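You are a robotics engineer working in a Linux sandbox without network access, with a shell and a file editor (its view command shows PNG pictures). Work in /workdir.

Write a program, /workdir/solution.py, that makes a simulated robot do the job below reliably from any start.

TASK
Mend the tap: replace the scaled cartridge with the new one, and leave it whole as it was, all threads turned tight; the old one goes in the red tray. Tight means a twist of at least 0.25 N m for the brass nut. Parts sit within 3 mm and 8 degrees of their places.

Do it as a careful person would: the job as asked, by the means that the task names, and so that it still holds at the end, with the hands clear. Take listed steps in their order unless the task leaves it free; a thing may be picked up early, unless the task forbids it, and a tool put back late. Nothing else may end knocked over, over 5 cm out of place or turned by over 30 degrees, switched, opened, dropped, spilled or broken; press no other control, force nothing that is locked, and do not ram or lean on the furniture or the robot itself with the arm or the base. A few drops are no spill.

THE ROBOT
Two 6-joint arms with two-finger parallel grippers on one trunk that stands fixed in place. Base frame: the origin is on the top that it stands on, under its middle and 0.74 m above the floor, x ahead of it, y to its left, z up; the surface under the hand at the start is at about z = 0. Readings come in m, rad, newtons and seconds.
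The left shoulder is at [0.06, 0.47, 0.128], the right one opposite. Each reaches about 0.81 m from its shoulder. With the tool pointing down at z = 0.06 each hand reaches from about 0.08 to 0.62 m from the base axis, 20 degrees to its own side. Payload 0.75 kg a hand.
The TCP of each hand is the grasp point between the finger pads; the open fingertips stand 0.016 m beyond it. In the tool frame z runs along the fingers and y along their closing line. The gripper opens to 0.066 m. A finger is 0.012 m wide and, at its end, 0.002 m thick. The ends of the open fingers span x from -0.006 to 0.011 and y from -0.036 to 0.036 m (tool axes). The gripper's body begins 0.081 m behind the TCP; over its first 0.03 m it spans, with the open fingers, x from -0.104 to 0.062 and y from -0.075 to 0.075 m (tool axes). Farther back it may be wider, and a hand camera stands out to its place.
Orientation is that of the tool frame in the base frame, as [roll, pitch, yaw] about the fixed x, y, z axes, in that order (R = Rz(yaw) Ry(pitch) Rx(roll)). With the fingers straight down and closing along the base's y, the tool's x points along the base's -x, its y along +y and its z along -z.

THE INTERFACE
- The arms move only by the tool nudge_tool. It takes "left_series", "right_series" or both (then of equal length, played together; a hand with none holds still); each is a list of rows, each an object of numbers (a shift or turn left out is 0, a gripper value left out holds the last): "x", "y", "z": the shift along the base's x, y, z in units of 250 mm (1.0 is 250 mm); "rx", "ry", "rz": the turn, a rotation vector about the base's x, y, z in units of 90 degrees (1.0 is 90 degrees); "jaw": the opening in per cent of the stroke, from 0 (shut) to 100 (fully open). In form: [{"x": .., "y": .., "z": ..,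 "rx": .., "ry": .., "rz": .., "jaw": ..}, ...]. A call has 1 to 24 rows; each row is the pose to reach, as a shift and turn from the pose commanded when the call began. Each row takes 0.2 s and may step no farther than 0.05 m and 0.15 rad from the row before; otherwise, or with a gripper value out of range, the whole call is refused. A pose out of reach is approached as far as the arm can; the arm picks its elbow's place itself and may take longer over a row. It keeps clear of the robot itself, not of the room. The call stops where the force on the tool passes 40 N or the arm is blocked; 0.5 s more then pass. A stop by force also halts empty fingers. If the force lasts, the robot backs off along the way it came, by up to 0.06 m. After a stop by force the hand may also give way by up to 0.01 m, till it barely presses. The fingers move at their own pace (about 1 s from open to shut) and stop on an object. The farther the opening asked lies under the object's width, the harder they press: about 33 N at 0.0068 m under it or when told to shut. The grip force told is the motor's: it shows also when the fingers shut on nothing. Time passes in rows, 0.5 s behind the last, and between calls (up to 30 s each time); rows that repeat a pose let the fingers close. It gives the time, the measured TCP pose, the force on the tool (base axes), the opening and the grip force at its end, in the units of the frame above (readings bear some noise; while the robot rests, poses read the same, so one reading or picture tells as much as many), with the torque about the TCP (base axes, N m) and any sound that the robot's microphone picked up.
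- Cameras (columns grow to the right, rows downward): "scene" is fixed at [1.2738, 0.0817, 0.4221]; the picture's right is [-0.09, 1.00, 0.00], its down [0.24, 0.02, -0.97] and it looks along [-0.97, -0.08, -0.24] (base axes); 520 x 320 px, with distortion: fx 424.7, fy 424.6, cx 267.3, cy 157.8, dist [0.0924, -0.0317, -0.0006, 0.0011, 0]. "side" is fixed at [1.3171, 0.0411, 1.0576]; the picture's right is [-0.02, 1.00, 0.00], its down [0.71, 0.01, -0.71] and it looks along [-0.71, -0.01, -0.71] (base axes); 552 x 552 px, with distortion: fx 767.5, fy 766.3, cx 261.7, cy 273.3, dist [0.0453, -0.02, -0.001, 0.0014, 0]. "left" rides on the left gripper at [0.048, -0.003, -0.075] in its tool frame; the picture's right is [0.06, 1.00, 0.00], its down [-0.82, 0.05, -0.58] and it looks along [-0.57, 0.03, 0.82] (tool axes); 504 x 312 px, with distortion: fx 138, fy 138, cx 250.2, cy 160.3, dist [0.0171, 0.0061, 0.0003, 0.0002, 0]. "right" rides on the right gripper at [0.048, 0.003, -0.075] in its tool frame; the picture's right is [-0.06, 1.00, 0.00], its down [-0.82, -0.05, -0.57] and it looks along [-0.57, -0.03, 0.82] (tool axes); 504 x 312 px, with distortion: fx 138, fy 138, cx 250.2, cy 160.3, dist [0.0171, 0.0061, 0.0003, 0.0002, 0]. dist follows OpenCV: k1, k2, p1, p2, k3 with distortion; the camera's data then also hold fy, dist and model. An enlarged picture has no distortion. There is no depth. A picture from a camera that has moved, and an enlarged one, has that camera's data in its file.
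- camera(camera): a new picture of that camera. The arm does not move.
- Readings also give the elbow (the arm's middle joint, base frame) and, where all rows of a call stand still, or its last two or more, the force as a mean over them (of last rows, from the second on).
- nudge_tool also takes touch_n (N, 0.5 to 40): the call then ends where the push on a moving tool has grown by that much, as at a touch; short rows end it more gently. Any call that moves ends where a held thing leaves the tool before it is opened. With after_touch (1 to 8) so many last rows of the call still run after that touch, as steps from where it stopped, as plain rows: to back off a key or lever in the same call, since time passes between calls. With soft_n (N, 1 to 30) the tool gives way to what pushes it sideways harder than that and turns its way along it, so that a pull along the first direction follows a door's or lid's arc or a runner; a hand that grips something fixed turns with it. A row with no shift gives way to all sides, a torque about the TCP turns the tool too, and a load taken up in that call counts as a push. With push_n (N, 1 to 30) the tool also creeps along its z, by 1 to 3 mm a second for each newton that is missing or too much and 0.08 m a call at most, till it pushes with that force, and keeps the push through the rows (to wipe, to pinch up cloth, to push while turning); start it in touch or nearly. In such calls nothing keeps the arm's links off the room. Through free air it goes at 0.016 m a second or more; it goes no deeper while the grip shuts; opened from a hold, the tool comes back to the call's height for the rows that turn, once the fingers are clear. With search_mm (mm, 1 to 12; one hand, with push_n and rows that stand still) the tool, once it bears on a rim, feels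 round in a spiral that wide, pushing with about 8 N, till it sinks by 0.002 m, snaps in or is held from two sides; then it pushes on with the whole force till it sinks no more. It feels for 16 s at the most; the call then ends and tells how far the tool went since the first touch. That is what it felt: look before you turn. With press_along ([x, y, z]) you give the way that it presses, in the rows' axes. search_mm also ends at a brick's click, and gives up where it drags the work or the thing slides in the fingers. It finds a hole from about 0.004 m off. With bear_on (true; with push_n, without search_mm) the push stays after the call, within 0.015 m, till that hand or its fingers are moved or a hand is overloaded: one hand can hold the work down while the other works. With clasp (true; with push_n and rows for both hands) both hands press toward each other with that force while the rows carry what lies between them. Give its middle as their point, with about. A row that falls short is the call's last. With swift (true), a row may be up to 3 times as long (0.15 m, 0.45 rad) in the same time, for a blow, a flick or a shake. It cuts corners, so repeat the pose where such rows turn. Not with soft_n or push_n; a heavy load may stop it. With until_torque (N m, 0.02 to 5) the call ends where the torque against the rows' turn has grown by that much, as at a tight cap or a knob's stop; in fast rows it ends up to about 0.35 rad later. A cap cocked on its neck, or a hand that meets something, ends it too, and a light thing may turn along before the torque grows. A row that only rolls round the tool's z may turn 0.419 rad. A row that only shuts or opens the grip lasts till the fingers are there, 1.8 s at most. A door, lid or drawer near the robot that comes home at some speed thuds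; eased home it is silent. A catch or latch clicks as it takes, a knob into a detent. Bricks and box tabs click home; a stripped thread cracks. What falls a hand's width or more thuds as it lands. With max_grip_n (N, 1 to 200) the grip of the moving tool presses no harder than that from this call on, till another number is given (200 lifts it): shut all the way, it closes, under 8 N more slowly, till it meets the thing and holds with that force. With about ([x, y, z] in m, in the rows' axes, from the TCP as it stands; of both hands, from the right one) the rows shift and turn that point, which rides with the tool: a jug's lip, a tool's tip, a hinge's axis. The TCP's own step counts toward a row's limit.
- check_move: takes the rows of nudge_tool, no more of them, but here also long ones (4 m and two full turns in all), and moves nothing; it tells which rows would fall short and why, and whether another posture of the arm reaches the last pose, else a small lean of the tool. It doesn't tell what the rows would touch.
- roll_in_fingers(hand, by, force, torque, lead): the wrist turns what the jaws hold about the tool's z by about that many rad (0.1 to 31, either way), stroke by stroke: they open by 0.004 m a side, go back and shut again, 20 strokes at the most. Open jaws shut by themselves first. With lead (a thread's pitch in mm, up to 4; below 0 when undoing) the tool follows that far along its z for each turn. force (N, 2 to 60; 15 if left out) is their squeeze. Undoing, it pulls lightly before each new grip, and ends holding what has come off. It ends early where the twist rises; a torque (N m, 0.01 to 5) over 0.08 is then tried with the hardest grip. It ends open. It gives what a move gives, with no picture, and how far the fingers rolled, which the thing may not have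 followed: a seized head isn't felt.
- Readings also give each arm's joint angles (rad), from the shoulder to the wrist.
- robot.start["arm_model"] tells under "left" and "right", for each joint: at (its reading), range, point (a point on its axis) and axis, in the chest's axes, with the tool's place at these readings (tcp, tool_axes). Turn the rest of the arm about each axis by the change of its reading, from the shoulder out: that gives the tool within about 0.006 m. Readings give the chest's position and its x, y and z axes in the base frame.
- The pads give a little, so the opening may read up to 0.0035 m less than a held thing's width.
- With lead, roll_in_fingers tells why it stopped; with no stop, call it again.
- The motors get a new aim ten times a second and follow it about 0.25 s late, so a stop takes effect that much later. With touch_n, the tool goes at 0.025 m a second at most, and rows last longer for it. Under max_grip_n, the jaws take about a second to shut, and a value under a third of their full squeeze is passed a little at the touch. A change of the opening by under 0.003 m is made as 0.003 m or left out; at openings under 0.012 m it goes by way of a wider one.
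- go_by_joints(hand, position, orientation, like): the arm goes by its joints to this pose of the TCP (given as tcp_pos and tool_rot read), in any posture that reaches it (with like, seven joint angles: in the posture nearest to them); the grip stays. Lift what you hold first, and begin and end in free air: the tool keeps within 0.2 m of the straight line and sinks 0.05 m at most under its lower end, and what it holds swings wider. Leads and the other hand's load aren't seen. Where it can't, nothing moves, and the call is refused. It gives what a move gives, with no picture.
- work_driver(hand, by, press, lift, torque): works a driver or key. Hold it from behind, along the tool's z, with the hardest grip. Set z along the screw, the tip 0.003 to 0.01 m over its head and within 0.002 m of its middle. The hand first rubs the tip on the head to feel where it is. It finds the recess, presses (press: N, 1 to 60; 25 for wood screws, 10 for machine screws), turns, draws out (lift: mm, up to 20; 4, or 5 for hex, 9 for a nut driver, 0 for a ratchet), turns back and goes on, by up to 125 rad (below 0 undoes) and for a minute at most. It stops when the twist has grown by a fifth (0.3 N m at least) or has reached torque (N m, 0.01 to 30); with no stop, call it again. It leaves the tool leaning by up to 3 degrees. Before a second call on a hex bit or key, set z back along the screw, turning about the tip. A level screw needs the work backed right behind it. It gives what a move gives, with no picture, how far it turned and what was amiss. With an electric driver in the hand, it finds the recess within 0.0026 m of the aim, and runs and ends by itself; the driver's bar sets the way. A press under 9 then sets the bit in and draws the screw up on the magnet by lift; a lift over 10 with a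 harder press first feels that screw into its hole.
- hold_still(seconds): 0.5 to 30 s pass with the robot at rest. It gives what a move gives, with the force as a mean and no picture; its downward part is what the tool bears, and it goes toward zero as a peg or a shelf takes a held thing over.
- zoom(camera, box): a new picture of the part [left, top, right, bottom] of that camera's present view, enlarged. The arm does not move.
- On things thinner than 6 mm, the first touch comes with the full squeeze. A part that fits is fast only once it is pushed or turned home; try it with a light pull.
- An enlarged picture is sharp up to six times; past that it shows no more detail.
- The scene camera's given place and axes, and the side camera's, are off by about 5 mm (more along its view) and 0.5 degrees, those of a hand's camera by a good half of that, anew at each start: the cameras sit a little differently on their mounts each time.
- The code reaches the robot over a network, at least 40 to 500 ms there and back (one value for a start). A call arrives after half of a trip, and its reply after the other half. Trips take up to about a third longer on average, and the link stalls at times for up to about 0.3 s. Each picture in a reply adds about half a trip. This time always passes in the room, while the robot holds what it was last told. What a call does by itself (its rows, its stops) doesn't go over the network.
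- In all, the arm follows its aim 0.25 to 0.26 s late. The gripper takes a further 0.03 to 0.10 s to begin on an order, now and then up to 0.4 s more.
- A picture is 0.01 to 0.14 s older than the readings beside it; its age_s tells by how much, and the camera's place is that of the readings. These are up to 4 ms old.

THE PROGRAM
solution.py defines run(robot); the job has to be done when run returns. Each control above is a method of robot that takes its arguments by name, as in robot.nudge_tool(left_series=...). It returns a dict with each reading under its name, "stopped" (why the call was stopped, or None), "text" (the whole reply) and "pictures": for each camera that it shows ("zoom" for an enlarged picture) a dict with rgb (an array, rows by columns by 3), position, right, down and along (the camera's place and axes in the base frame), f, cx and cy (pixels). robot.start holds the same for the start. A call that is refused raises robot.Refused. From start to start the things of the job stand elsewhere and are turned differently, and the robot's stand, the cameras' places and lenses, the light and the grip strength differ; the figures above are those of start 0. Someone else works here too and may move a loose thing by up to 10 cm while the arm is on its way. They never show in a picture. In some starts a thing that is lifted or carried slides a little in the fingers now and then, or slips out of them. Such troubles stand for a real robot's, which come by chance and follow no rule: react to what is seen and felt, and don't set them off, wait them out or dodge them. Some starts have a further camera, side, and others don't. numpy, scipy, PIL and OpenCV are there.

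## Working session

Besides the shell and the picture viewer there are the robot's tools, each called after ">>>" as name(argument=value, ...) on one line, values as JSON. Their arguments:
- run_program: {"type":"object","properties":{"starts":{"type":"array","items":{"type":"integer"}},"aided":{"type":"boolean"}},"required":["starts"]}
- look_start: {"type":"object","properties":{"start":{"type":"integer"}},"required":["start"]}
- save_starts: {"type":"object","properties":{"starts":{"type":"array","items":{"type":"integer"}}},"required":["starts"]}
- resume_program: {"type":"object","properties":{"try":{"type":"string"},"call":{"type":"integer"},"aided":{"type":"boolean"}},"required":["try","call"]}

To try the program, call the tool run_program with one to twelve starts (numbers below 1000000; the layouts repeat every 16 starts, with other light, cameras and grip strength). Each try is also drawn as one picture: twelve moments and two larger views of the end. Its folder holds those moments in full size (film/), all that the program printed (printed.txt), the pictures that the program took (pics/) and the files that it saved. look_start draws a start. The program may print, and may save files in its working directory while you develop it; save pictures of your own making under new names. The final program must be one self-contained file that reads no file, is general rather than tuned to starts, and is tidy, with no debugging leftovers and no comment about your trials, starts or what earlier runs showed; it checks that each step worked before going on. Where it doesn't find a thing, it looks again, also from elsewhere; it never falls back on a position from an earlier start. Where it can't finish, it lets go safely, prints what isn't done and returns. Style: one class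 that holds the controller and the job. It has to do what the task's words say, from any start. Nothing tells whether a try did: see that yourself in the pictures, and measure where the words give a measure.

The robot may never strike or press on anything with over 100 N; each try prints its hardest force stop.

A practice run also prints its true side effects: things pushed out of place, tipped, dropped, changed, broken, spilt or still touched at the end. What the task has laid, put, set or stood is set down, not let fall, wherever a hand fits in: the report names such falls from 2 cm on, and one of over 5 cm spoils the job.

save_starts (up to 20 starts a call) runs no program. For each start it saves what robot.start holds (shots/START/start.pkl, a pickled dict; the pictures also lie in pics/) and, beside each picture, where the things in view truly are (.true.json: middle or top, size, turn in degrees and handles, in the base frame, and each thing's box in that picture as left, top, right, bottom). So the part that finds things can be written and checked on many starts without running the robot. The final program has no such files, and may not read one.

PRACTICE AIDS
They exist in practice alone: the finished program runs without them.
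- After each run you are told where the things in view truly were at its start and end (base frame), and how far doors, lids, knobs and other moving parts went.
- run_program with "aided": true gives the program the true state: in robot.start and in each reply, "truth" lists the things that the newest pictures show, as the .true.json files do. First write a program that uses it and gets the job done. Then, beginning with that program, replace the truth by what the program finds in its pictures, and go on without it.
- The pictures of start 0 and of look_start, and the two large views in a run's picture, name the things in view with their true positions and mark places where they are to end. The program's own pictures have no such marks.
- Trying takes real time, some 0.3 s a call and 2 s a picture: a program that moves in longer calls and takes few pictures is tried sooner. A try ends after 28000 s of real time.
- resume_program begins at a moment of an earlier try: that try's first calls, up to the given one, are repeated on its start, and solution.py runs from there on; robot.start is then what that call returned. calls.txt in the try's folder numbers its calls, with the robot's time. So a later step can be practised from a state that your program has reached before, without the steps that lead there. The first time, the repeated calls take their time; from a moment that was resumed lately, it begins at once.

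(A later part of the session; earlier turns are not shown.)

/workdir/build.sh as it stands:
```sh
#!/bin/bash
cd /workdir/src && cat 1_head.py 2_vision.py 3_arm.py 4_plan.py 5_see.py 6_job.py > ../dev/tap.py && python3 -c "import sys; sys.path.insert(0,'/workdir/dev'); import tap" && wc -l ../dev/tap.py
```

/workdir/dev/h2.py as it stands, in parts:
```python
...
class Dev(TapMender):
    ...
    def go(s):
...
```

```bash
cd /workdir; cat solution.py; ./build.sh; wc -l dev/tap.py src/*; ls runs | tail -5; cat dev/h2.py | head -80
```

```text
import sys; sys.path.insert(0,'/workdir/dev')
from h2 import *
class D(Dev):
    def steps(s): return super().steps()[:1]
def run(robot): D(robot,load='/workdir/runs/040_start186/snaps.pkl',n=563).go()
1863 ../dev/tap.py
  1863 dev/tap.py
   251 src/1_head.py
   340 src/2_vision.py
   291 src/3_arm.py
   280 src/4_plan.py
   316 src/5_see.py
   385 src/6_job.py
  3726 total
040_start190
040_start191
040_start197
040_start198
041_start186
import pickle, time, traceback, numpy as np, cv2
import tap
from tap import *
np.set_printoptions(precision=1,suppress=True,linewidth=170)
TN={'lever':'tap lever','dome':'cover dome','nut':'brass nut','old cartridge':'scaled cartridge','new cartridge':'new cartridge'}
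CENTRE={'lever':(.0365,0,.0175),'dome':(0,0,.016),'nut':(0,0,.01),OLD:(0,0,.031),NEW:(0,0,.031)}
def true_name(truth,name):
    if TN[name] in truth: return TN[name]
    for k in truth:
        if name=='nut' and 'nut' in k: return k
def true_tap(truth):
    t=truth['tap body']; return flat(t['centre'][0],t['centre'][1],np.radians(t['yaw']))@pose(p=[-0.028,0,0])
KEEP=('robot','pics','snaps','log')
deg=lambda T:np.degrees(np.arccos(np.clip(T[2,2],-1,1)))
class Dev(TapMender):
    SAVE=True; WATCH=False
    def __init__(s,robot,load=None,n=None):
        s.pics=[]; s.snaps={}; s.log=[]
        if load:
            s.__dict__.update(pickle.loads(pickle.load(open(load,'rb'))[n])); s.robot=robot
            if 'right_tcp_pos' in robot.start: s.now=robot.start
            return
        s.n=0; s.step=0; s.truth={}; s.fresh=set(); s.tag=''
        super().__init__(robot); s.aided=bool(robot.start.get('truth')); s.take(robot.start)
    def take(s,r):
        if r.get('truth') is None: return
        s.fresh=set()
        for t in r['truth']:
            if 'centre' in t: s.truth[t['name']]=t; s.fresh.add(t['name'])
    def say(s,*a): print(f"[{s.n} {s.now.get('t',0):.0f}s]",*a)
    def call(s,name,**a):
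        try: r=super().call(name,**a)
        finally: s.n+=1
        if r.get('stopped'): s.say('STOP',name,r['stopped'][:90])
        odd=[l for l in r['text'].split('\n') if l and not l.startswith(('hardest press','left_','right_','chest','t:','stops so','stopped','right joints','left joints'))]
        if odd and name not in('camera','zoom'): s.say('TEXT',name,[o[:140] for o in odd])
        s.take(r)
        if s.hand and 'right_tcp_pos' in r:
            s.log.append((s.n,name,r['t'],s.hand,s.tool(),s.opening(),r[s.hand+'_contact_force'],r[s.hand+'_moment'],s.tag))
        return r
    def keep(s,p,kind):
        if s.SAVE:
            s.pics.append(dict(pic=p,kind=kind,n=s.n,tag=s.tag,truth={k:s.truth[k] for k in s.truth},fresh=set(s.fresh),state=s.state.copy(),held=s.held,hold=s.hold,on_tap=dict(s.on_tap),loose=dict(s.loose),lost=dict(s.lost),leaflet=s.leaflet))
            if len(s.pics)>3: s.pack(s.pics[-4])
    def pack(s,e):
        p=e['pic']
        if 'png' not in p: e['pic']={k:v for k,v in p.items() if k not in('rgb','layers','mask')}; e['pic']['png']=cv2.imencode('.jpg',p['rgb'].astype(np.uint8),[1,97,cv2.IMWRITE_JPEG_SAMPLING_FACTOR,cv2.IMWRITE_JPEG_SAMPLING_FACTOR_444])[1]
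    def look(s,c):
        p=super().look(c); s.keep(p,'wide'); return p
    def close_up(s,c,point,r):
        p=super().close_up(c,point,r); s.keep(p,'zoom'); return p
    def find_leaflet(s,pics):
        L0=s.leaflet; super().find_leaflet(pics)
        if s.aided and 'tap leaflet' in s.truth and (s.leaflet is not L0 or s.step in(2,11)):
            l=s.truth['tap leaflet']; L=flat(*l['centre'][:2],np.radians(l['yaw']))@pose(p=[0,-.0965,0]); D=inv(L)@inv(s.frame())@s.leaflet
            s.say('leaflet err',D[:2,3]*1e3,'%.1f'%np.degrees(yaw_of(D)))
    def bear_down(s,f):
        r=super().bear_down(f); s.show(f'bore {f}'); return r
    def register(s,pic,reaches=(10,5,3)):
        before=s.tool() if s.hand==pic['camera'] else None; pl=s.where('plate')
        a=super().register(pic,reaches)
        if before is not None:
            d=gap(inv(pl)@before,inv(s.where('plate'))@s.tool())
            bad=sum(v[0] for v in a.values())<.6*sum(v[1] for v in a.values())
            if length(d[:3])>.0025 or sum(v[0] for v in a.values())<.4*sum(v[1] for v in a.values()): s.say('reg','BAD' if bad else '',d[:3]*1e3,list(a.values()))
        return a
    def frame(s):
        return s.where('plate')@inv(true_tap(s.truth)) if 'tap body' in s.truth else np.eye(4)
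    def at(s,P): return (put(inv(s.where('plate')),P)*1e3).round().astype(int)
    def err(s,name,T):
        k=true_name(s.truth,name) if s.aided else None
        if T is None: return ''
        msg=f'tilt {deg(T):.0f}'
        if not k: return msg
        t=s.truth[k]; e=(put(T,CENTRE[name])-put(s.frame(),t['centre']))*1e3; per=np.degrees(PARTS[name].period)
        msg+=f"/{t['tilt']} err {e}"
        if per and t['tilt']<30: msg+=' yaw %.0f'%((np.degrees(yaw_of(inv(s.frame())@T))-t['yaw']+per/2)%per-per/2)
        return msg+('' if k in s.fresh else ' (stale)')
    def match(s,name,pic,T,steps,*a,**k):
        r=super().match(name,pic,T,steps,*a,**k); s.last=r[0]; s.lasts=getattr(s,'lasts',[])[-5:]+[round(float(r[0]),2)]; return r
```

```bash
cd /workdir; cat src/5_see.py
```

```text
    # ---- Seeing ----

    @staticmethod
    def given_pose(shot):
        return rigid([shot["right"], shot["down"], shot["along"]], shot["position"])

    def picture(self, camera, shot):
        rgb = np.asarray(shot["rgb"], np.float32)
        f, c = np.array([shot["f"], shot.get("fy", shot["f"])]), np.array([shot["cx"], shot["cy"]]) - 0.5
        pic = dict(camera=camera, rgb=rgb, f=f, c=c, dist=np.array(shot.get("dist", np.zeros(5)), float), least=0.8,
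                   field=1.3 * ((np.maximum(c, rgb.shape[1::-1] - c) / f) ** 2).sum(), given=self.given_pose(shot))
        if camera in self.arms:
            pic.update(q=self.joints(camera), opening=self.now[camera + "_gripper_width"])
        self.place_camera(pic, self.state)
        pic["mask"] = self.hidden(pic, [])
        return pic

    def look(self, camera):
        return self.picture(camera, self.call("camera", camera=camera)["pictures"][camera])

    def close_up(self, camera, point, radius):
        """An enlarged picture of what lies within that radius of the point."""
        wide = self.picture(camera, self.shots[camera])
        size = np.array(wide["rgb"].shape[1::-1])
        uv = project(wide, point + radius * np.vstack([np.eye(3), -np.eye(3)]))
        half = size * np.clip((np.ptp(uv, axis=0) / size).max(), 0.18, 1) / 2
        middle = ((uv.min(0) + uv.max(0)) / 2).clip(half, size - half)
        box = np.r_[middle - half, middle + half].round().astype(int).tolist()
        return self.picture(camera, self.call("zoom", camera=camera, box=box)["pictures"]["zoom"])

    def place_camera(self, pic, state):
        """Sets the picture's camera pose by that state; gives how it moves with the state."""
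        camera, moves = pic["camera"], np.zeros((6, STATES))
        if camera in self.arms:
            tool, points, axes = self.forward(camera, pic["q"] + state[AT[camera]])
            eye = state[AT[camera + " eye"]]
            pic["tool"] = nudged(tool, state[AT["jitter"]])
            pic["T"] = pic["tool"] @ self.mount[camera] @ pose(rot(eye[3:]), eye[:3])
            moves[:, AT[camera]] = np.vstack([np.cross(points, axes).T, axes.T])
            moves[:, AT[camera + " eye"]] = twists(pic["T"])
            moves[:, AT["jitter"]] = twists(pose(p=tool[:3, 3]))
        else:
            pic["T"] = pic["given"] @ pose(rot(state[AT[camera]][3:]), state[AT[camera]][:3])
            moves[:, AT[camera]] = twists(pic["T"])
        return moves

    def hidden(self, pic, names):
        """A mask of what the fingers and these things cover."""
        mask = np.zeros(pic["rgb"].shape[:2], np.uint8)
        for name in names:
            for solid in SOLIDS[name]:
                paint(mask, pic, put(self.pose_of(name), outline(solid)))
        if "tool" in pic:
            for side in (-1, 1):
                paint(mask, pic, put(pic["tool"], (FINGER + [0, pic["opening"] / 2, 0]) * [1, side, 1]))
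        return mask

    def register(self, pic, reaches=(10, 5, 3)):
        """Corrects the state by the boxes' edges in a picture, sought within so many pixels in turn.
        Gives, for each box, how many edge points agree and how many were in view."""
        camera, before, cov = pic["camera"], self.state, self.cov.copy()
        cov[AT["jitter"], AT["jitter"]] = np.diag(SPREADS["jitter"]) ** 2
        if camera in self.arms:
            moved = np.abs(pic["q"] - self.last_joints[camera])[:5].sum()
            cov[AT[camera], AT[camera]] += np.eye(6) * 0.002 ** 2 * moved
            self.last_joints[camera] = pic["q"]
        tall = self.things(but=BOXES) + [self.held] * bool(self.held)
        state, agreed = before.copy(), {}
        for reach in reaches:
            self.place_camera(pic, state)
            mask = cv2.dilate(self.hidden(pic, tall), np.ones((5, 5)))
            edges = {box: find_edges(pic, box, flat(*state[AT[box]]), reach, mask) for box in BOXES}
            for spread in np.maximum(reach / np.array([3, 6, 9]) - 0.3, 0.4):
                moves = self.place_camera(pic, state)
                H, b = np.zeros((STATES, STATES)), np.zeros(STATES)
                for box, (E, at, normal, in_view) in edges.items():
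                    agreed[box] = 0, in_view
                    if len(E) < 6:
                        continue
                    T, side = flat(*state[AT[box]]), E[:, 10].astype(int)
                    error, rate = edge_errors(pic, T, E, at, normal)
                    J = -rate @ moves
                    J[:, AT[box]] += rate @ twists(pose(p=T[:3, 3]))[:, [0, 1, 5]]
                    shared = np.bincount(side)[side] * (0.18 if box == "tray" else 0.03)
                    weight = 1 / (1 + (error / (1.5 * spread)) ** 2) / (spread ** 2 + shared)
                    H += J.T @ (J * weight[:, None])
                    b += J.T @ (weight * (J @ (state - before) - error))
                    agreed[box] = int((np.abs(error) < 1).sum()), in_view
                after = np.linalg.solve(np.eye(STATES) + cov @ H, cov)
                state = before + after @ b
        state[AT["jitter"]] = after[AT["jitter"], :] = after[:, AT["jitter"]] = 0
        self.believe(state, (after + after.T) / 2, [pic])
        return agreed

    def believe(self, state, cov, pics=()):
        """Takes on a state, and places these pictures by it. Loose things keep their places by the mat."""
        carried = flat(*state[AT["mat"]]) @ inv(self.where("mat"))
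        self.loose = {name: carried @ T for name, T in self.loose.items()}
        self.state, self.cov, self.leaflet = state, cov, carried @ self.leaflet
        for pic in pics:
            self.place_camera(pic, state)

    def doubt(self, box, shift, turn):
        """Allows that a box may have moved by about so much."""
        self.cov[AT[box], AT[box]] += np.diag([shift, shift, turn]) ** 2

    def see(self):
        """A new picture from the hand in use, by which the hand finds where it is."""
        pic = self.look(self.hand)
        for box, (agreed, in_view) in self.register(pic).items():
            if box in LOOKS and agreed < 0.3 * in_view - 6:
                self.find_again(box, pic)
        return pic

    def find_work_place(self, pics):
        """Finds the mat with the tap and the tray on it in the fixed cameras' pictures; tells whether it did."""
        state, cov = self.state, self.cov
        for _, T in seek(pics, LOOKS["work place"], flat(0.4, 0, 0), [0.022, 0.022, 0, 0, 0, TURN / 48],
                         [14, 22, 0, 0, 0, 24], doubt=0, tries=8):
            guess, together = state.copy(), np.zeros((STATES, 3))
            for box, middle in (("plate", [0, 0, 0]), ("mat", [0.015, -0.005, 0]), ("tray", [-0.175, 0.025, 0])):
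                dx, dy, _ = T[:3, :3] @ middle
                guess[AT[box]] = T[0, 3] + dx, T[1, 3] + dy, yaw_of(T)
                together[AT[box]] = np.array([[1, 0, -dy], [0, 1, dx], [0, 0, 1]]) * [0.02, 0.02, 0.06]
            self.believe(guess, cov + together @ together.T)
            agreed, in_view = np.sum([self.register(pic, (14, 7, 4, 3))["mat"] for pic in pics], 0)
            if agreed > max(0.55 * in_view, 50):
                return True
            self.believe(state, cov, pics)
        return False

    def find_again(self, box, pic):
        """Finds the tray or the tap's plate anew, if the picture shows its colours and its edges elsewhere."""
        state, cov = self.state.copy(), self.cov.copy()
        score, T = seek([pic], LOOKS[box], self.where(box), [0.01, 0.01, 0, 0, 0, 0.15], [16, 16, 0, 0, 0, 10])[0]
        if score > max(0.7, rating([pic], LOOKS[box], self.where(box)[None], 0)[0] + 0.05):
            self.state[AT[box]] = *T[:2, 3], yaw_of(T)
            self.doubt(box, 0.006, 0.1)
            agreed, in_view = self.register(pic)[box]
            if agreed < max(0.5 * in_view, 25):
                self.believe(state, cov, [pic])

    def find_leaflet(self, pics):
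        """Looks for the leaflet behind the mat, and notes its place if that is clearly another than thought."""
        for pic in pics:
            self.place_camera(pic, self.state)
        look, edge = LOOKS["leaflet"], self.where("mat") @ flat(0, BOXES["mat"][1] / 2, 0)
        score, T = max((seek([pic], look, edge @ flat(0, 0.096, 0), [0.012, 0.012, 0, 0, 0, 0.05], [25, 8, 0, 0, 0, 10],
                             axes=edge[:3, :3], doubt=0)[0] for pic in pics), key=lambda fit: fit[0])
        showing = [pic for pic in pics if rating([pic], look, T[None], 0.01) > FAIR]
        if score > SURE and showing:
            T = seek(showing, look, T, [0.01, 0.01, 0, 0, 0, 0.05], [0] * 6, doubt=0, tries=1)[0][1]
            if length(put(T - self.leaflet, on_leaflet((-0.2, 0), (0.2, 0)))).max() > 0.022:
                self.leaflet = T

    def in_sight(self, pic, P, but=()):
        """Which of the points the camera sees past the things that it knows of."""
        rays = P[:, None] + unit(pic["T"][:3, 3] - P)[:, None] * np.r_[0.002:0.1:0.004, 0.1:0.5:0.01][:, None]
        before = length(rays - P[:, None]) < length(pic["T"][:3, 3] - P)[:, None]
        return inside(pic, project(pic, P)) & ~(before & (self.clearance(rays, but, True) < -0.001)).any(1)

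    def match(self, name, pic, T, steps, counts=(0,) * 6, **how):
        """The likeness and the pose of a part near the pose T, by what can be seen of it there."""
        shown = self.in_sight(pic, put(T, LOOKS[name][:, :3]), [name])
        if shown.mean() < 0.1:
            return 0.0, T
        how = dict(dict(pivot=PARTS[name].middle, tries=1 + any(counts)), **how)
        score, T = seek([pic], LOOKS[name][shown], T, steps, counts, **how)[0]
        return score * min(shown.mean() / 0.3, 1), T

    def locate(self, name):
        """Finds a loose part anew from the hand over it; raises Retry if it isn't about where it was."""
        self.see()
        part, T = PARTS[name], self.loose[name]
        pic = self.close_up(self.hand, self.middle_of(name), part.size + 0.012)
        if not self.stands(name):
            score, found = self.match(name, pic, T, [0.002, 0.002, 0.0015, 0.03, 0.03, 0.1], [6, 6, 1, 0, 0, 3])
        else:
            T = flat(*T[:2, 3], yaw_of(T), self.floor(T[:3, 3]))
            search = [0.002, 0.002, 0.0003, 0, 0, 0.1 * (part.period > 0)], [7, 7, 0, 0, 0, 3]
            score, found = self.match(name, pic, T, *search)
            if name == "lever":
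                tipped = self.match(name, pic, T @ TIPPED, *search)
                score, found = tipped if tipped[0] > score + 0.03 else (score, found)
        if score < FAIR or self.mistaken(name, [pic], found):
            raise Retry(f"the {self.lose(name)} isn't where it was")
        self.loose[name] = found

    @staticmethod
    def mistaken(name, pics, T):
        """Whether what was taken for one cartridge has the colours of the other."""
        old, new = (rating(pics, LOOKS[kind], T[None], 0)[0] for kind in (OLD, NEW))
        return {OLD: new - old, NEW: old - new}.get(name, 0) > 0.05

    def suspects(self, last, pics):
        """The spots where a part that was last seen there is likeliest: where the pictures show something unknown, and on the tap."""
        sheet = put(self.where("mat"), vector(*np.meshgrid(np.arange(-0.42, 0.45, 0.003), np.arange(-0.185, 0.3, 0.003)), 0.022))
        found = []
        for pic in pics:
            mask = self.hidden(pic, self.things(["plate"]))
            paint(mask, pic, put(self.leaflet, on_leaflet(*grid([-0.215, 0.21], [0, 1]))))
            found.append(clutter(pic, sheet, cv2.dilate(mask, np.ones((5, 5)))))
        odd, shown = np.sum(found, 0)
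        strength, spots = odd / (shown + 0.5), []
        for post in (np.zeros(3), *map(self.shoulder, self.arms)):
            strength[length((sheet - post)[..., :2]) < (0.16 if post.any() else 0.1)] = 0
        for _ in range(8):
            spot = sheet.reshape(-1, 3)[strength.argmax()]
            spots.append((strength.max(), np.r_[spot[:2], self.floor(spot) + 0.02]))
            strength[length(sheet - spot) < 0.035] = 0
        on_tap = put(self.where("plate"), [[0.01, 0, 0.115], [0.075, 0, 0.09]])
        spots += [(0.3, spot) for spot in on_tap if last[2] > 0.06 and length((spot - last)[:2]) < 0.12]
        return [spot for _, spot in sorted(spots, key=lambda pair: 0.5 * length((pair[1] - last)[:2]) - pair[0])]

    def guesses(self, name, spot):
        """Many poses in which a part could have come to rest about a spot."""
        part, random, on_tap = PARTS[name], np.random.default_rng(0), spot[2] > 0.06
        count, radius = (120000, 0.04) if on_tap else (50000, 0.03 if name == "lever" else 0.022)
        attitudes = random.choice([turns for turns in part.attitudes if not any(0 < abs(turn) < 1 for turn in turns)], count // 3)
        R = Rotation.random(count, random_state=0).as_matrix()
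        R[:count // 3] = rot(vector(0, 0, random.uniform(0, TURN, count // 3))) @ tilted(attitudes)
        poses = pose(R, spot + random.uniform(-1, 1, (count, 3)) * [radius, radius, 0.045]) @ pose(p=-part.middle)
        poses = poses if on_tap else self.landed(name, poses)
        room = self.room_around(name, poses, True)
        poses = poses[(room > -0.005) & ((room < 0.005) | (not on_tap))]
        if on_tap:
            seated = self.seat(name) @ flat(0, 0, random.uniform(0, TURN, 20000), random.exponential(0.01, 20000))
            poses = np.vstack([poses, jolted(seated, part.middle, random.normal(size=(20000, 6)) * [0.003, 0.003, 0, 0.15, 0.15, 0])])
        return poses

    def mask_straight_edges(self, pic):
        """Masks the long edges of the boxes, which might be taken for the lever's handle."""
        for box, (_, _, foot, top, _, _) in BOXES.items():
            for edge in box_edges(box, UP):
                piece = grid(*[[-1, 1]] * 3) * (0.0015 + 0.003 * np.abs(edge[3:6]))
                for z in (foot, top):
                    paint(pic["mask"], pic, put(self.where(box), piece + vector(*edge[:2], z)))

    def examine(self, name, spot):
        """Looks closely at a spot from two sides. Gives the likeness and the pose of the part that would fit there best."""
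        part, pics = PARTS[name], []
        for roll in (-0.8, 0.8):
            self.lookout(spot, spot[2] + 0.11, roll)
            self.see()
            pics.append(self.close_up(self.hand, spot, part.size + 0.025))
        pics.append(self.close_up("scene", spot, part.size + 0.025))
        pics = [pic for pic in pics if self.in_sight(pic, spot + circle(0.02, 0.01, 8)).mean() > 0.4]
        poses = self.guesses(name, spot)
        if len(pics) < 2 or not len(poses):
            return 0.0, None
        if name == "lever":
            for pic in pics:
                pic["mask"] = self.hidden(pic, ["body", "spout"] if spot[2] < 0.06 else [])
                self.mask_straight_edges(pic)
        T = climb(pics, LOOKS[name], poses, part.middle)
        if T[2, 2] > 0.99 and spot[2] < 0.06:
            T = pose(flat(0, 0, yaw_of(T))[:3, :3], put(T, part.middle)) @ pose(p=-part.middle)
        scores = sorted(self.match(name, pic, T, [0.0012] * 3 + [0.025] * 3)[0] for pic in pics)
        return min(np.mean(scores[-2:]), scores[0] + 0.3) * (not self.mistaken(name, pics, T)), T

    def sweep(self, last):
        """Yields spots that are worth a close look: around that place and over each end of the mat, with either hand."""
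        for hand in sorted(self.arms, key=lambda hand: hand != self.hand):
            self.take_over(hand)
            pics, tried = [], []
            for point in (last, *put(self.where("mat"), [[0.18, -0.08, 0], [-0.18, -0.08, 0]])):
                for roll in (-0.9, 0.9):
                    self.lookout(point, 0.23, roll)
                    pics.append(self.see())
                spots = [spot for spot in self.suspects(last, pics) if all(length(spot - old) > 0.015 for old in tried)][:3]
                tried += spots
                yield from spots

    def search(self, name):
        """Looks for a lost part until it is certain of it, or else takes what was most like it."""
        self.set_jaw(JAW)
        self.move(self.raised(self.tool(), max(self.tool()[2, 3] + 0.02, 0.19)))
        score, T = SURE, None
        for spot in self.sweep(self.lost[name]):
            score, T = max((score, T), self.examine(name, spot), key=lambda fit: fit[0])
            if score > CERTAIN[name]:
                break
        if T is None:
            raise GiveUp(f"the {name} can't be found")
        self.loose[name] = T
        del self.lost[name]

    def measure_hold(self):
        """Sees how the held part sits between the fingers. It may have slid there, and the lever's hub may have
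        rolled; that it has swung is believed only if that fits clearly better."""
        name, spin = self.held, 0.03 * (self.held == "lever")
        for _ in range(3):
            pic = dict(self.close_up(self.hand, self.middle_of(name), min(PARTS[name].size, 0.035) + 0.005), least=0.4)
            slid, swung = (self.match(name, pic, pic["tool"] @ self.hold, [0.002, 0.0004, 0.002, 0, swing, spin], [3, 0, 5, 0, swings, 2],
                                      pivot=put(inv(self.hold), PAD * UP), axes=pic["tool"][:3, :3])
                           for swing, swings in ((0.015 * (not spin), 0), (0.06, 10)))
            (score, T), before = swung if swung[0] > slid[0] + 0.05 else slid, self.hold
            if score > FAIR:
                self.hold = inv(pic["tool"]) @ T
            if length(gap(before, self.hold)[:3]) < 0.007:
                break

    def seen_on_tap(self, name):
        """The likeness and the pose of a part on the tap, as the scene camera sees it from the side."""
        pic = self.close_up("scene", self.middle_of(name), 0.04)
        return self.match(name, pic, self.pose_of(name), [0.0015, 0, 0.0015, 0, 0.03, 0], [2, 0, 10, 0, 0, 0],
                          axes=flat(0, 0, yaw_of(pic["T"]))[:3, :3], doubt=0.005)

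    def rise_of(self, name):
        """How much higher a part sits on the tap than it, or the old cartridge, did at first."""
        score, T = self.seen_on_tap(name)
        first_score, first_height = self.heights[OLD if name == NEW else name]
        if score < 0.6 * first_score:
            raise Retry(f"the {self.lose(name)} isn't seen on its seat")
        return T[2, 3] - first_height
```

```bash
cd /workdir; cat src/6_job.py
```

```text
    # ---- Handling ----

    def lookout(self, point, height, roll):
        """Goes as near as it can to look at a point from that height, the hand turned by about roll from its bearing."""
        back, rise, turn, lean = grid(np.arange(0.02, 0.5, 0.02), [0, 0.05, 0.1], roll * np.array([1, 0.75, 0.5, 0]), [0, 0.2, 0.4]).T
        heading = self.bearing(self.hand, point) + turn
        tools = down(vector(point[0] - back * np.cos(heading), point[1] - back * np.sin(heading), height + rise), heading, lean)
        ease = self.ease(self.hand, tools)
        screened = self.clearance(np.linspace(point, tools[:, :3, 3], 12)[1:], self.things()).min(0) < 0
        merit = 2 + 6 * ease - back - 2 * rise - 0.15 * np.abs(turn - roll) - 0.5 * screened
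        with suppress(Retry):
            self.travel(tools[np.where(ease > 0, merit, ease).argmax()], JAW)

    def survey(self):
        """Finds the work place, and has the hand that will work there learn where it truly is."""
        pics = [self.picture(camera, self.shots[camera]) for camera in self.fixed_cameras]
        if not self.find_work_place(pics):
            pics = [self.look(camera) for camera in self.fixed_cameras]
            if not any(self.find_work_place(few) for few in [pics] + [[pic] for pic in pics]):
                raise GiveUp("the mat with the tap isn't seen")
        self.find_leaflet(pics)
        tap = self.where("plate")[:3, 3]
        self.worker, helper = sorted(self.arms, key=lambda hand: length(self.shoulder(hand) - tap))
        self.use(helper)
        self.use(self.worker)
        self.find_leaflet(pics + self.get_bearings())
        self.lost[NEW] = put(self.where("mat"), [0.05, 0, 0])

    def get_bearings(self):
        """Looks at the work place from well above, with the wrist rolled three ways."""
        pics = []
        for height, roll in ((0.27, 0), (0.25, 1.2), (0.23, -1.2)):
            self.lookout(self.where("plate")[:3, 3], height, roll)
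            pics.append(self.look(self.hand))
            self.register(pics[-1], (10, 5, 3) if roll else (25, 14, 7, 4, 3))
        return pics

    def take_over(self, hand):
        """Goes on with that hand, which first gets its bearings if it hasn't yet."""
        self.use(hand)
        if np.sqrt(self.cov[AT[hand], AT[hand]][0, 0]) > 0.01:
            self.get_bearings()

    def close_on(self, name, grasp):
        """Brings the fingers around a part, shuts them and takes it as held."""
        source, planned = self.pose_of(name), inv(grasp.tool)
        self.set_jaw(opening_for(grasp.width))
        self.settle(source @ grasp.tool)
        self.set_jaw(0)
        if abs(self.opening() - grasp.width) > 0.0025:
            self.set_jaw(opening_for(max(self.opening(), grasp.width)))
            self.move(self.hover(self.tool(), self.top_of(name), grasp.width))
            raise Retry(f"the fingers didn't get the {self.lose(name) if name in self.loose else name}")
        self.hold = nudged(planned, gap(planned, inv(self.tool()) @ source) * [1, 0, 1, 0, 1, 0])
        self.held, self.held_width = name, self.opening()
        self.loose.pop(name, None)

    def pull_to(self, goal):
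        """Lifts what the fingers grip toward the goal; tells whether it came along freely."""
        self.move(goal, 0.008, touching=True)
        return length(gap(self.tool(), goal)[:3]) < 0.003 or self.now[self.hand + "_contact_force"][2] > -10

    def let_go(self):
        """Opens the fingers where the part stands, and draws the hand back off it."""
        self.relax()
        top, self.held = self.top_of(self.held), None
        self.set_jaw(opening_for(self.held_width))
        self.move(self.hover(self.tool(), top + 0.012, self.held_width))
        self.set_jaw(JAW)

    def pick_up(self, name, grasp):
        """Takes a loose part, after making sure of its place from close by."""
        def ease():
            return self.ease(self.hand, (self.loose[name] @ grasp.tool)[None], opening_for(grasp.width), [name], True)[0]

        planned = min(ease(), 0)
        for height in (0.02, 0.005):
            self.travel(self.hover(self.loose[name] @ grasp.tool, self.top_of(name) + height, grasp.width), JAW)
            self.locate(name)
            if ease() < planned - 0.003:
                raise Retry(f"the {name} is to be taken another way")
        self.close_on(name, grasp)
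        start = self.tool()
        if not self.pull_to(pose(p=self.way_out(name)) @ start):
            self.move(start)
            if name == "nut" and length(self.pose_of(name)[:3, 3] - self.seat(name)[:3, 3]) < 0.012:
                self.on_tap[name] = np.eye(4)
            else:
                self.loose[name] = self.pose_of(name)
            self.let_go()
            raise Retry(f"the {name} is caught")
        self.measure_hold()

    def set_down(self):
        """Sets the held part down on the best berth, and looks how it has come to rest."""
        name = self.held
        for _ in range(3):
            target, hold = self.berth(), self.hold
            self.travel(self.eased(lifted(target, 0.012) @ inv(hold)))
            self.see()
            self.measure_hold()
            if length(gap(hold, self.hold)[3:]) < 0.12 and (name != OLD or self.room_around(name, target) > 0.002):
                break
        if self.move(self.eased(lifted(target, -0.002) @ inv(self.hold), -0.003), 0.006, touching=True):
            raise Retry(f"the {name} met something on its way down")
        self.loose[name] = target
        self.let_go()
        if target[2, 2] < 0.99:
            self.search(self.lose(name))
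        else:
            self.locate(name)

    def shift(self, name):
        """Sets a loose part where it belongs for now, or else one step nearer to that."""
        hand, grasp = self.way_to_berth(name, self.arms, self.loose[name], grasps(name))
        self.take_over(hand)
        self.pick_up(name, grasp)
        self.set_down()

    def in_tray(self, name):
        """Whether a loose part rests in the tray, by a new look at the tray from above."""
        self.take_over(self.worker)
        for roll in (0, 0.9, -0.9):
            self.lookout(self.where("tray")[:3, 3], 0.2, roll)
            if rating([self.see()], LOOKS["tray"], self.where("tray")[None], 0) > 0.65:
                there = put(inv(self.where("tray")) @ self.loose[name], shape(name))
                return (np.abs(there[:, :2]) < np.array(BOXES["tray"][:2]) / 2).all() and there[:, 2].min() < TRAY_FLOOR + 0.005
        raise Retry("the tray isn't seen")

    def stow(self, name):
        """Sees to it that the old cartridge is in the tray, or that another part stands ready for the working hand."""
        for _ in range(6):
            if self.in_tray(name) if name == OLD else self.stands(name) and self.way_to_tap(name):
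                return
            self.shift(name)
        raise GiveUp(f"the {name} can't be set in its place")

    def reach_onto_tap(self, name, grasp):
        """Brings the open fingers to just above a part on the tap, and notes how high it sits at first."""
        self.take_over(self.worker)
        self.travel(self.hover(self.pose_of(name) @ grasp.tool, self.top_of(name) + 0.015, JAW), JAW)
        self.see()
        if name not in self.heights:
            score, T = self.seen_on_tap(name)
            self.heights[name] = score, T[2, 3]
        self.move(self.hover(self.pose_of(name) @ grasp.tool, self.top_of(name), JAW))
        self.see()

    def draw_off(self, name):
        """Pulls the held part straight up until it is clear of the tap."""
        start = self.tool()
        rise = PARTS[name].entry + 0.005 - self.pose_of(name)[2, 3]
        for extra in (0, 0.012, 0.024, 0.036):
            free = self.pull_to(self.raised(start, start[2, 3] + rise + extra))
            risen = self.tool()[2, 3] - start[2, 3] > rise - 0.004
            if risen:
                break
        self.doubt("plate", 0.001, 0.01)
        if not (free and risen):
            self.move(start, 0.008, touching=True)
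            self.let_go()
            raise Retry(f"the {name} doesn't come off")
        del self.on_tap[name]
        self.measure_hold()

    def over_tap(self, yaw, z, dx=0.0, dy=0.0):
        """The tool pose that puts the held part at that height over the tap's axis, so turned."""
        return self.where("plate") @ flat(dx, dy, yaw, z) @ inv(self.hold)

    def line_up(self, name):
        """Brings the held part just over the tap; gives its turn there."""
        merit, entry = self.best_target(self.hand, name, Grasp(inv(self.hold), self.held_width), self.entries(name))
        yaw = yaw_of(inv(self.where("plate")) @ entry)
        if merit > -0.004:
            self.travel(entry @ inv(self.hold))
        for _ in range(2):
            self.see()
            self.measure_hold()
            tool = self.over_tap(yaw, entry[2, 3])
            if self.ease(self.hand, tool[None], self.held_width) < -0.004:
                raise Retry(f"the {name} has swung in the fingers")
            self.settle(tool)
        return yaw

    def lower(self, yaw):
        """Lowers the held part toward its seat a little at a time, circling where it rests on a rim.
        Gives how far above its seat it stays."""
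        def height():
            return self.pose_of(self.held)[2, 3]

        def caught(z):
            """High up, where there is no rim to rest on, the hand may just trail."""
            return height() - max(z, rest) > (0.0025 if height() < rest + 0.028 else 0.012)

        rest = PARTS[self.held].seat + THREAD_LENGTH * (self.held == "nut")
        ring = np.vstack([circle(0.0015, 0, 8), circle(0.003, 0, 12), [[0, 0, 0]]])[:, :2]
        for z in np.linspace(height(), rest - 0.003, int((height() - rest) / 0.007) + 3)[1:]:
            self.move(self.over_tap(yaw, z), 0.006, touching=True)
            if caught(z):
                q = self.joints(self.hand)
                self.follow([self.joints_for(self.over_tap(yaw, z, *offset), q) for offset in ring], touching=True)
                if caught(z):
                    break
        self.relax()
        return height() - rest

    # ---- The nut ----

    def nut_grasp(self, roll):
        plate, (point, width, _) = self.where("plate"), PARTS["nut"].grips[0]
        heading = self.bearing(self.worker, plate[:3, 3]) - yaw_of(plate) + roll
        return Grasp(down(point + THREAD_LENGTH / 2 * UP, heading), width)

    def grip_nut(self, roll):
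        """With the fingers over or around the nut, rolls the wrist there, centres them and shuts them."""
        self.spin(roll - self.roll())
        self.doubt("plate", 0.001, 0.01)
        self.see()
        self.settle(self.seat("nut") @ self.nut_grasp(roll).tool)
        self.set_jaw(0)
        if abs(self.opening() - self.nut_grasp(roll).width) > 0.0025:
            self.set_jaw(JAW)
            raise Retry("the fingers didn't get the nut")

    def release_nut(self):
        self.relax()
        self.set_jaw(JAW)
        if not self.tied:
            self.tie()

    def undo_nut(self):
        """Turns the nut stroke by stroke until a light pull lifts it."""
        self.reach_onto_tap("nut", self.nut_grasp(0))
        for stroke in range(9):
            self.grip_nut(-ROLL_LIMIT)
            self.spin(2 * ROLL_LIMIT)
            if (stroke + 1) * 2 * ROLL_LIMIT > THREAD_TURNS * TURN:
                before = self.tool()
                if self.pull_to(lifted(before, 0.008)):
                    self.settle(before)
                    self.release_nut()
                    self.on_tap["nut"] = flat(0, 0, 0, THREAD_LENGTH)
                    return
            self.release_nut()
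        raise GiveUp("the nut doesn't come undone")

    def tighten_nut(self):
        """Turns the nut down until the twist rises, and again from a new grip to be sure. If it
        hasn't run down its whole thread by then, it comes off to be set on anew."""
        if "nut" not in self.on_tap:
            self.put_on("nut")
        self.reach_onto_tap("nut", self.nut_grasp(0))
        stopped = tight = False
        while not tight and self.nut_turned < 3 * THREAD_TURNS * TURN:
            self.grip_nut(ROLL_LIMIT)
            start, again = self.roll(), stopped
            stopped = bool(self.spin(-2 * ROLL_LIMIT, 0.1 if again else 0.25, until_torque=TIGHT))
            stroke = start - self.roll()
            self.nut_turned += stroke
            tight = stopped and again and stroke < 0.5
            self.release_nut()
        self.move(self.hover(self.tool(), self.top_of("nut") + 0.015, JAW))
        if not tight or self.nut_turned < 0.87 * THREAD_TURNS * TURN:
            self.nut_turned = 0.0
            self.take_off("nut")
            raise Retry("the nut didn't run down its thread")

    # ---- The steps of the job ----

    def take_off(self, name):
        """Lifts a part off the tap and sets it down: the old cartridge in the tray, the others on the mat."""
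        if name in self.on_tap:
            if name == "nut":
                self.undo_nut()
            grasp = self.way_to_berth(name, [self.worker], self.entries(name)[0], grasps(name, True))[1]
            self.reach_onto_tap(name, grasp)
            self.close_on(name, grasp)
            self.draw_off(name)
            self.set_down()
        self.stow(name)

    def put_on(self, name):
        """Carries a loose part to the tap, sets it on its seat and looks whether it sits right."""
        if name not in self.on_tap:
            if not self.way_to_tap(name):
                self.stow(name)
            self.take_over(self.worker)
            self.pick_up(name, self.way_to_tap(name))
            self.sounds = ""
            for _ in range(3):
                yaw = self.line_up(name)
                if self.lower(yaw) < {NEW: 0.008, "nut": 0.003}.get(name, 0.005):
                    break
                self.move(self.over_tap(yaw, PARTS[name].entry + 0.005))
            else:
                raise Retry(f"the {name} doesn't go onto its seat")
            self.on_tap[name] = flat(0, 0, yaw if PARTS[name].period else 0)
            self.let_go()
            self.doubt("plate", 0.001, 0.01)
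        self.see()
        rise = self.rise_of(name)
        if rise > PARTS[name].leeway:
            if name == NEW and rise < 0.007:
                self.wrong_yaw = yaw_of(self.on_tap[name])
            self.loose[name] = lifted(self.pose_of(name), rise)
            del self.on_tap[name]
            raise Retry(f"the {name} sits too high")

    def push_lever_home(self):
        """Presses the corner of the shut fingers on the middle of the lever's hub until it snaps onto the stem."""
        if "lever" not in self.on_tap:
            self.put_on("lever")

        def tool():
            top = put(self.seat("lever"), HUB_TOP * UP)
            return down(top, self.bearing(self.hand, top), 0.15) @ pose(p=[-0.005, 0, -PAD])

        for force in (24, 30, 36):
            if "snap" not in self.sounds:
                self.travel(lifted(tool(), 0.015))
                self.see()
                self.set_jaw(0)
                self.settle(lifted(tool(), 0.005))
                self.move(tool(), touching=True)
                self.bear_down(force)
                self.move(self.raised(self.tool(), tool()[2, 3] + 0.02))
        if "snap" not in self.sounds:
            self.take_off("lever")
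            raise Retry("the lever didn't snap on")

    def attempt(self, step, *args):
        """Runs a step, and begins it again, from a safe state, when it goes amiss."""
        for _ in range(15):
            try:
                if self.worker:
                    self.find_leaflet([self.look(camera) for camera in self.fixed_cameras])
                self.free_hand()
                for name in list(self.lost):
                    self.search(name)
                return step(*args)
            except Retry as trouble:
                print(f"{trouble}; trying again")
        raise GiveUp("it went amiss too often")

    def free_hand(self):
        """Sets down whatever the hand still holds."""
        if self.held in self.on_tap:
            self.let_go()
        elif self.held:
            self.set_down()

    def steps(self):
        return [("find the tap", self.survey),
                ("have the new cartridge at hand", self.stow, NEW),
                ("take the lever off", self.take_off, "lever"),
                ("take the dome off", self.take_off, "dome"),
                ("take the nut off", self.take_off, "nut"),
                ("put the old cartridge in the tray", self.take_off, OLD),
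                ("fit the new cartridge", self.put_on, NEW),
                ("put the nut on", self.put_on, "nut"),
                ("tighten the nut", self.tighten_nut),
                ("put the dome on", self.put_on, "dome"),
                ("put the lever on", self.put_on, "lever"),
                ("press the lever home", self.push_lever_home),
                ("take the hands away", self.stand_aside)]

    def mend(self):
        steps = self.steps()
        try:
            while steps:
                self.attempt(*steps[0][1:])
                steps.pop(0)
            print("The tap is mended.")
        except GiveUp as reason:
            print(f"Stopped: {reason}. Not done: {', '.join(step[0] for step in steps)}.")
            with suppress(Retry, GiveUp):
                self.free_hand()
            with suppress(Retry):
                if self.hand:
                    self.stand_aside()


def run(robot):
    TapMender(robot).mend()
```

```bash
cd /workdir; cat > solution.py <<'E'
import sys; sys.path.insert(0,'/workdir/dev')
from h2 import *
def run(robot): Dev(robot).go()
E
sed -n 80,200p dev/h2.py; cat dev/an.py
```

```text
        r=super().match(name,pic,T,steps,*a,**k); s.last=r[0]; s.lasts=getattr(s,'lasts',[])[-5:]+[round(float(r[0]),2)]; return r
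    def locate(s,name):
        s.tag='locate '+name; s.lasts=[]
        try: super().locate(name)
        finally: s.say(f'locate {name} {s.lasts}',*([s.at(s.middle_of(name)),s.err(name,s.loose[name])] if name in s.loose else []))
    def examine(s,name,spot):
        s.tag='examine '+name; score,T=super().examine(name,spot)
        s.say(f'examine {name} {score:.2f} spot',s.at(spot),s.err(name,T)); return score,T
    def search(s,name):
        s.tag='search '+name; s.say('search',name,s.at(s.lost[name])); return super().search(name)
    def suspects(s,last,pics):
        r=super().suspects(last,pics); k=true_name(s.truth,next(iter(s.lost))) if s.aided else None
        if k:
            c=put(s.frame(),s.truth[k]['centre']); d=[length((x-c)[:2]) for x in r]; s.say('suspects: truth',s.at(c),'tilt',s.truth[k]['tilt'],'rank',int(np.argmin(d)),'off %.0f'%(min(d)*1e3),'' if k in s.fresh else '(stale)')
        return r
    def find_again(s,box,pic):
        b=s.where(box); super().find_again(box,pic); s.say("find_again",box,gap(b,s.where(box))[:2]*1e3)
    def measure_hold(s):
        s.tag='hold '+str(s.held); before=s.hold; s.lasts=[]; super().measure_hold(); d=gap(before,s.hold)
        s.say(f"hold {s.held} {s.lasts} d",d[[0,2]]*1e3,'%.1f'%np.degrees(d[4]),s.err(s.held,s.pose_of(s.held)))
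    def show(s,tag):
        T=inv(s.where('plate'))@s.tool(); h=s.hand
        s.say(tag,h[0],T[:3,3]*1e3,'tilt',np.degrees(T[:2,2]),'hd %.0f'%np.degrees(np.arctan2(-T[1,0],-T[0,0])),'F',s.now[h+'_contact_force'],'Mz',s.now[h+'_moment'][2],'w',s.opening())
    def close_on(s,name,grasp):
        try: return super().close_on(name,grasp)
        finally: s.show('closed on '+name)
    def lower(s,yaw):
        n=s.n; r=super().lower(yaw); s.show(f'lowered {s.held} high {r*1e3:.1f} calls {s.n-n}'); return r
    def seen_on_tap(s,name):
        s.tag='seat '+name; score,T=super().seen_on_tap(name); ref=s.heights.get(OLD if name==NEW else name,(0,PARTS[name].seat))
        s.say(f'seen {name} {score:.2f} rise {(T[2,3]-ref[1])*1e3:.1f}',s.err(name,T)); return score,T
    def spin(s,angle,step=0.4,**how):
        r0=s.roll(); r=super().spin(angle,step,**how)
        if s.opening()<0.055: s.show(f'spin {s.roll()-r0:.2f}')
        return r
    def let_go(s):
        s.show(f'let go {s.held} tilt {deg(s.pose_of(s.held)):.0f}'); return super().let_go()
    def steps(s): return super().steps()[s.step:]
    def free_hand(s):
        s.snaps[s.n]=pickle.dumps({k:v for k,v in s.__dict__.items() if k not in KEEP}); return super().free_hand()
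    def attempt(s,step,*args):
        s.say('=====',step.__name__,*args); s.tag=step.__name__
        r=super().attempt(step,*args); s.step+=1
        return r
    def go(s):
        import sys,io
        real=sys.stdout; sys.stdout=buf=io.StringIO()
        try: s.mend()
        except Exception: traceback.print_exc(file=sys.stdout)
        finally:
            sys.stdout=real; text=buf.getvalue(); open('full.txt','w').write(text)
            print('\n'.join(l[:150].replace('; trying again','') for l in text.split('\n') if l and (l[0]!='[' or 'leant' in l or 'STOP' in l and 'torque grew' not in l and 'left the tool' not in l))[-700:])
            for e in s.pics: s.pack(e)
            pickle.dump(s.snaps,open('snaps.pkl','wb')); pickle.dump(s.pics,open('data.pkl','wb')); pickle.dump(s.log,open('log.pkl','wb'))
            s.say('end; cpu %.0f s'%time.process_time())
def unpack(e):
    p=dict(e['pic']); p['rgb']=cv2.imdecode(p['png'],1).astype(np.float32); p['mask']=TapMender.hidden(None,p,[]); p['least']=.8; return p
def mind(e):
    b=TapMender.__new__(TapMender); b.state=e['state']; b.arm_radius=.026; b.held=e['held']; b.hold=e['hold']; b.lost=dict(e.get('lost',{}))
    b.on_tap=dict(e['on_tap']) if isinstance(e['on_tap'],dict) else {n:np.eye(4) for n in e['on_tap']}; b.loose={}
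    for n,v in e['loose'].items(): b.loose[n]=b.landed(n,flat(*v[1])) if isinstance(v,tuple) else v
    if e.get('leaflet') is not None: b.leaflet=e['leaflet']
    else: l=e['truth']['tap leaflet']; b.leaflet=b.where('plate')@inv(true_tap(e['truth']))@flat(*l['centre'][:2],np.radians(l['yaw']))@pose(p=[0,-.0965,0])
    return b
# flag near misses in the logs
import re,sys,glob,numpy as np
for f in sorted(sum([glob.glob('../runs/'+a+'/full.txt') for a in sys.argv[1:]],[])):
    out=[]
    for l in open(f):
        l=l.strip(); m=re.search(r'tilt (\d+)/(\d+) err \[([^\]]*)\]',l); bad=False
        if m and 'stale' not in l:
            e=np.array(m[3].split(),float); ex='examine' in l
            sc=re.search(r'examine \D+ ([\d.]+) spot',l)
            bad=(abs(int(m[1])-int(m[2]))>4 or np.abs(e).max()>3.5) and not (ex and float(sc[1])<.55)
            y=re.search(r'yaw (-?\d+)',l); bad|=bool(y and abs(int(y[1]))>6 and not ex)
        if 'lowered' in l: bad=int(re.search(r'calls (\d+)',l)[1])>9 or float(re.search(r'high (-?[\d.]+)',l)[1])>5.5
        if 'let go' in l: bad=int(re.search(r'tilt (\d+)',l)[1])>4
        if 'STOP' in l and 'torque' not in l or 'leant' in l or 'find_tray' in l or 'thud' in l or 'crack' in l or 'trying again' in l or 'Stopped' in l or 'Error' in l: bad=True
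        if bad: out.append('   '+l[:135])
    print(f.split('/')[2]); print('\n'.join(out))
```

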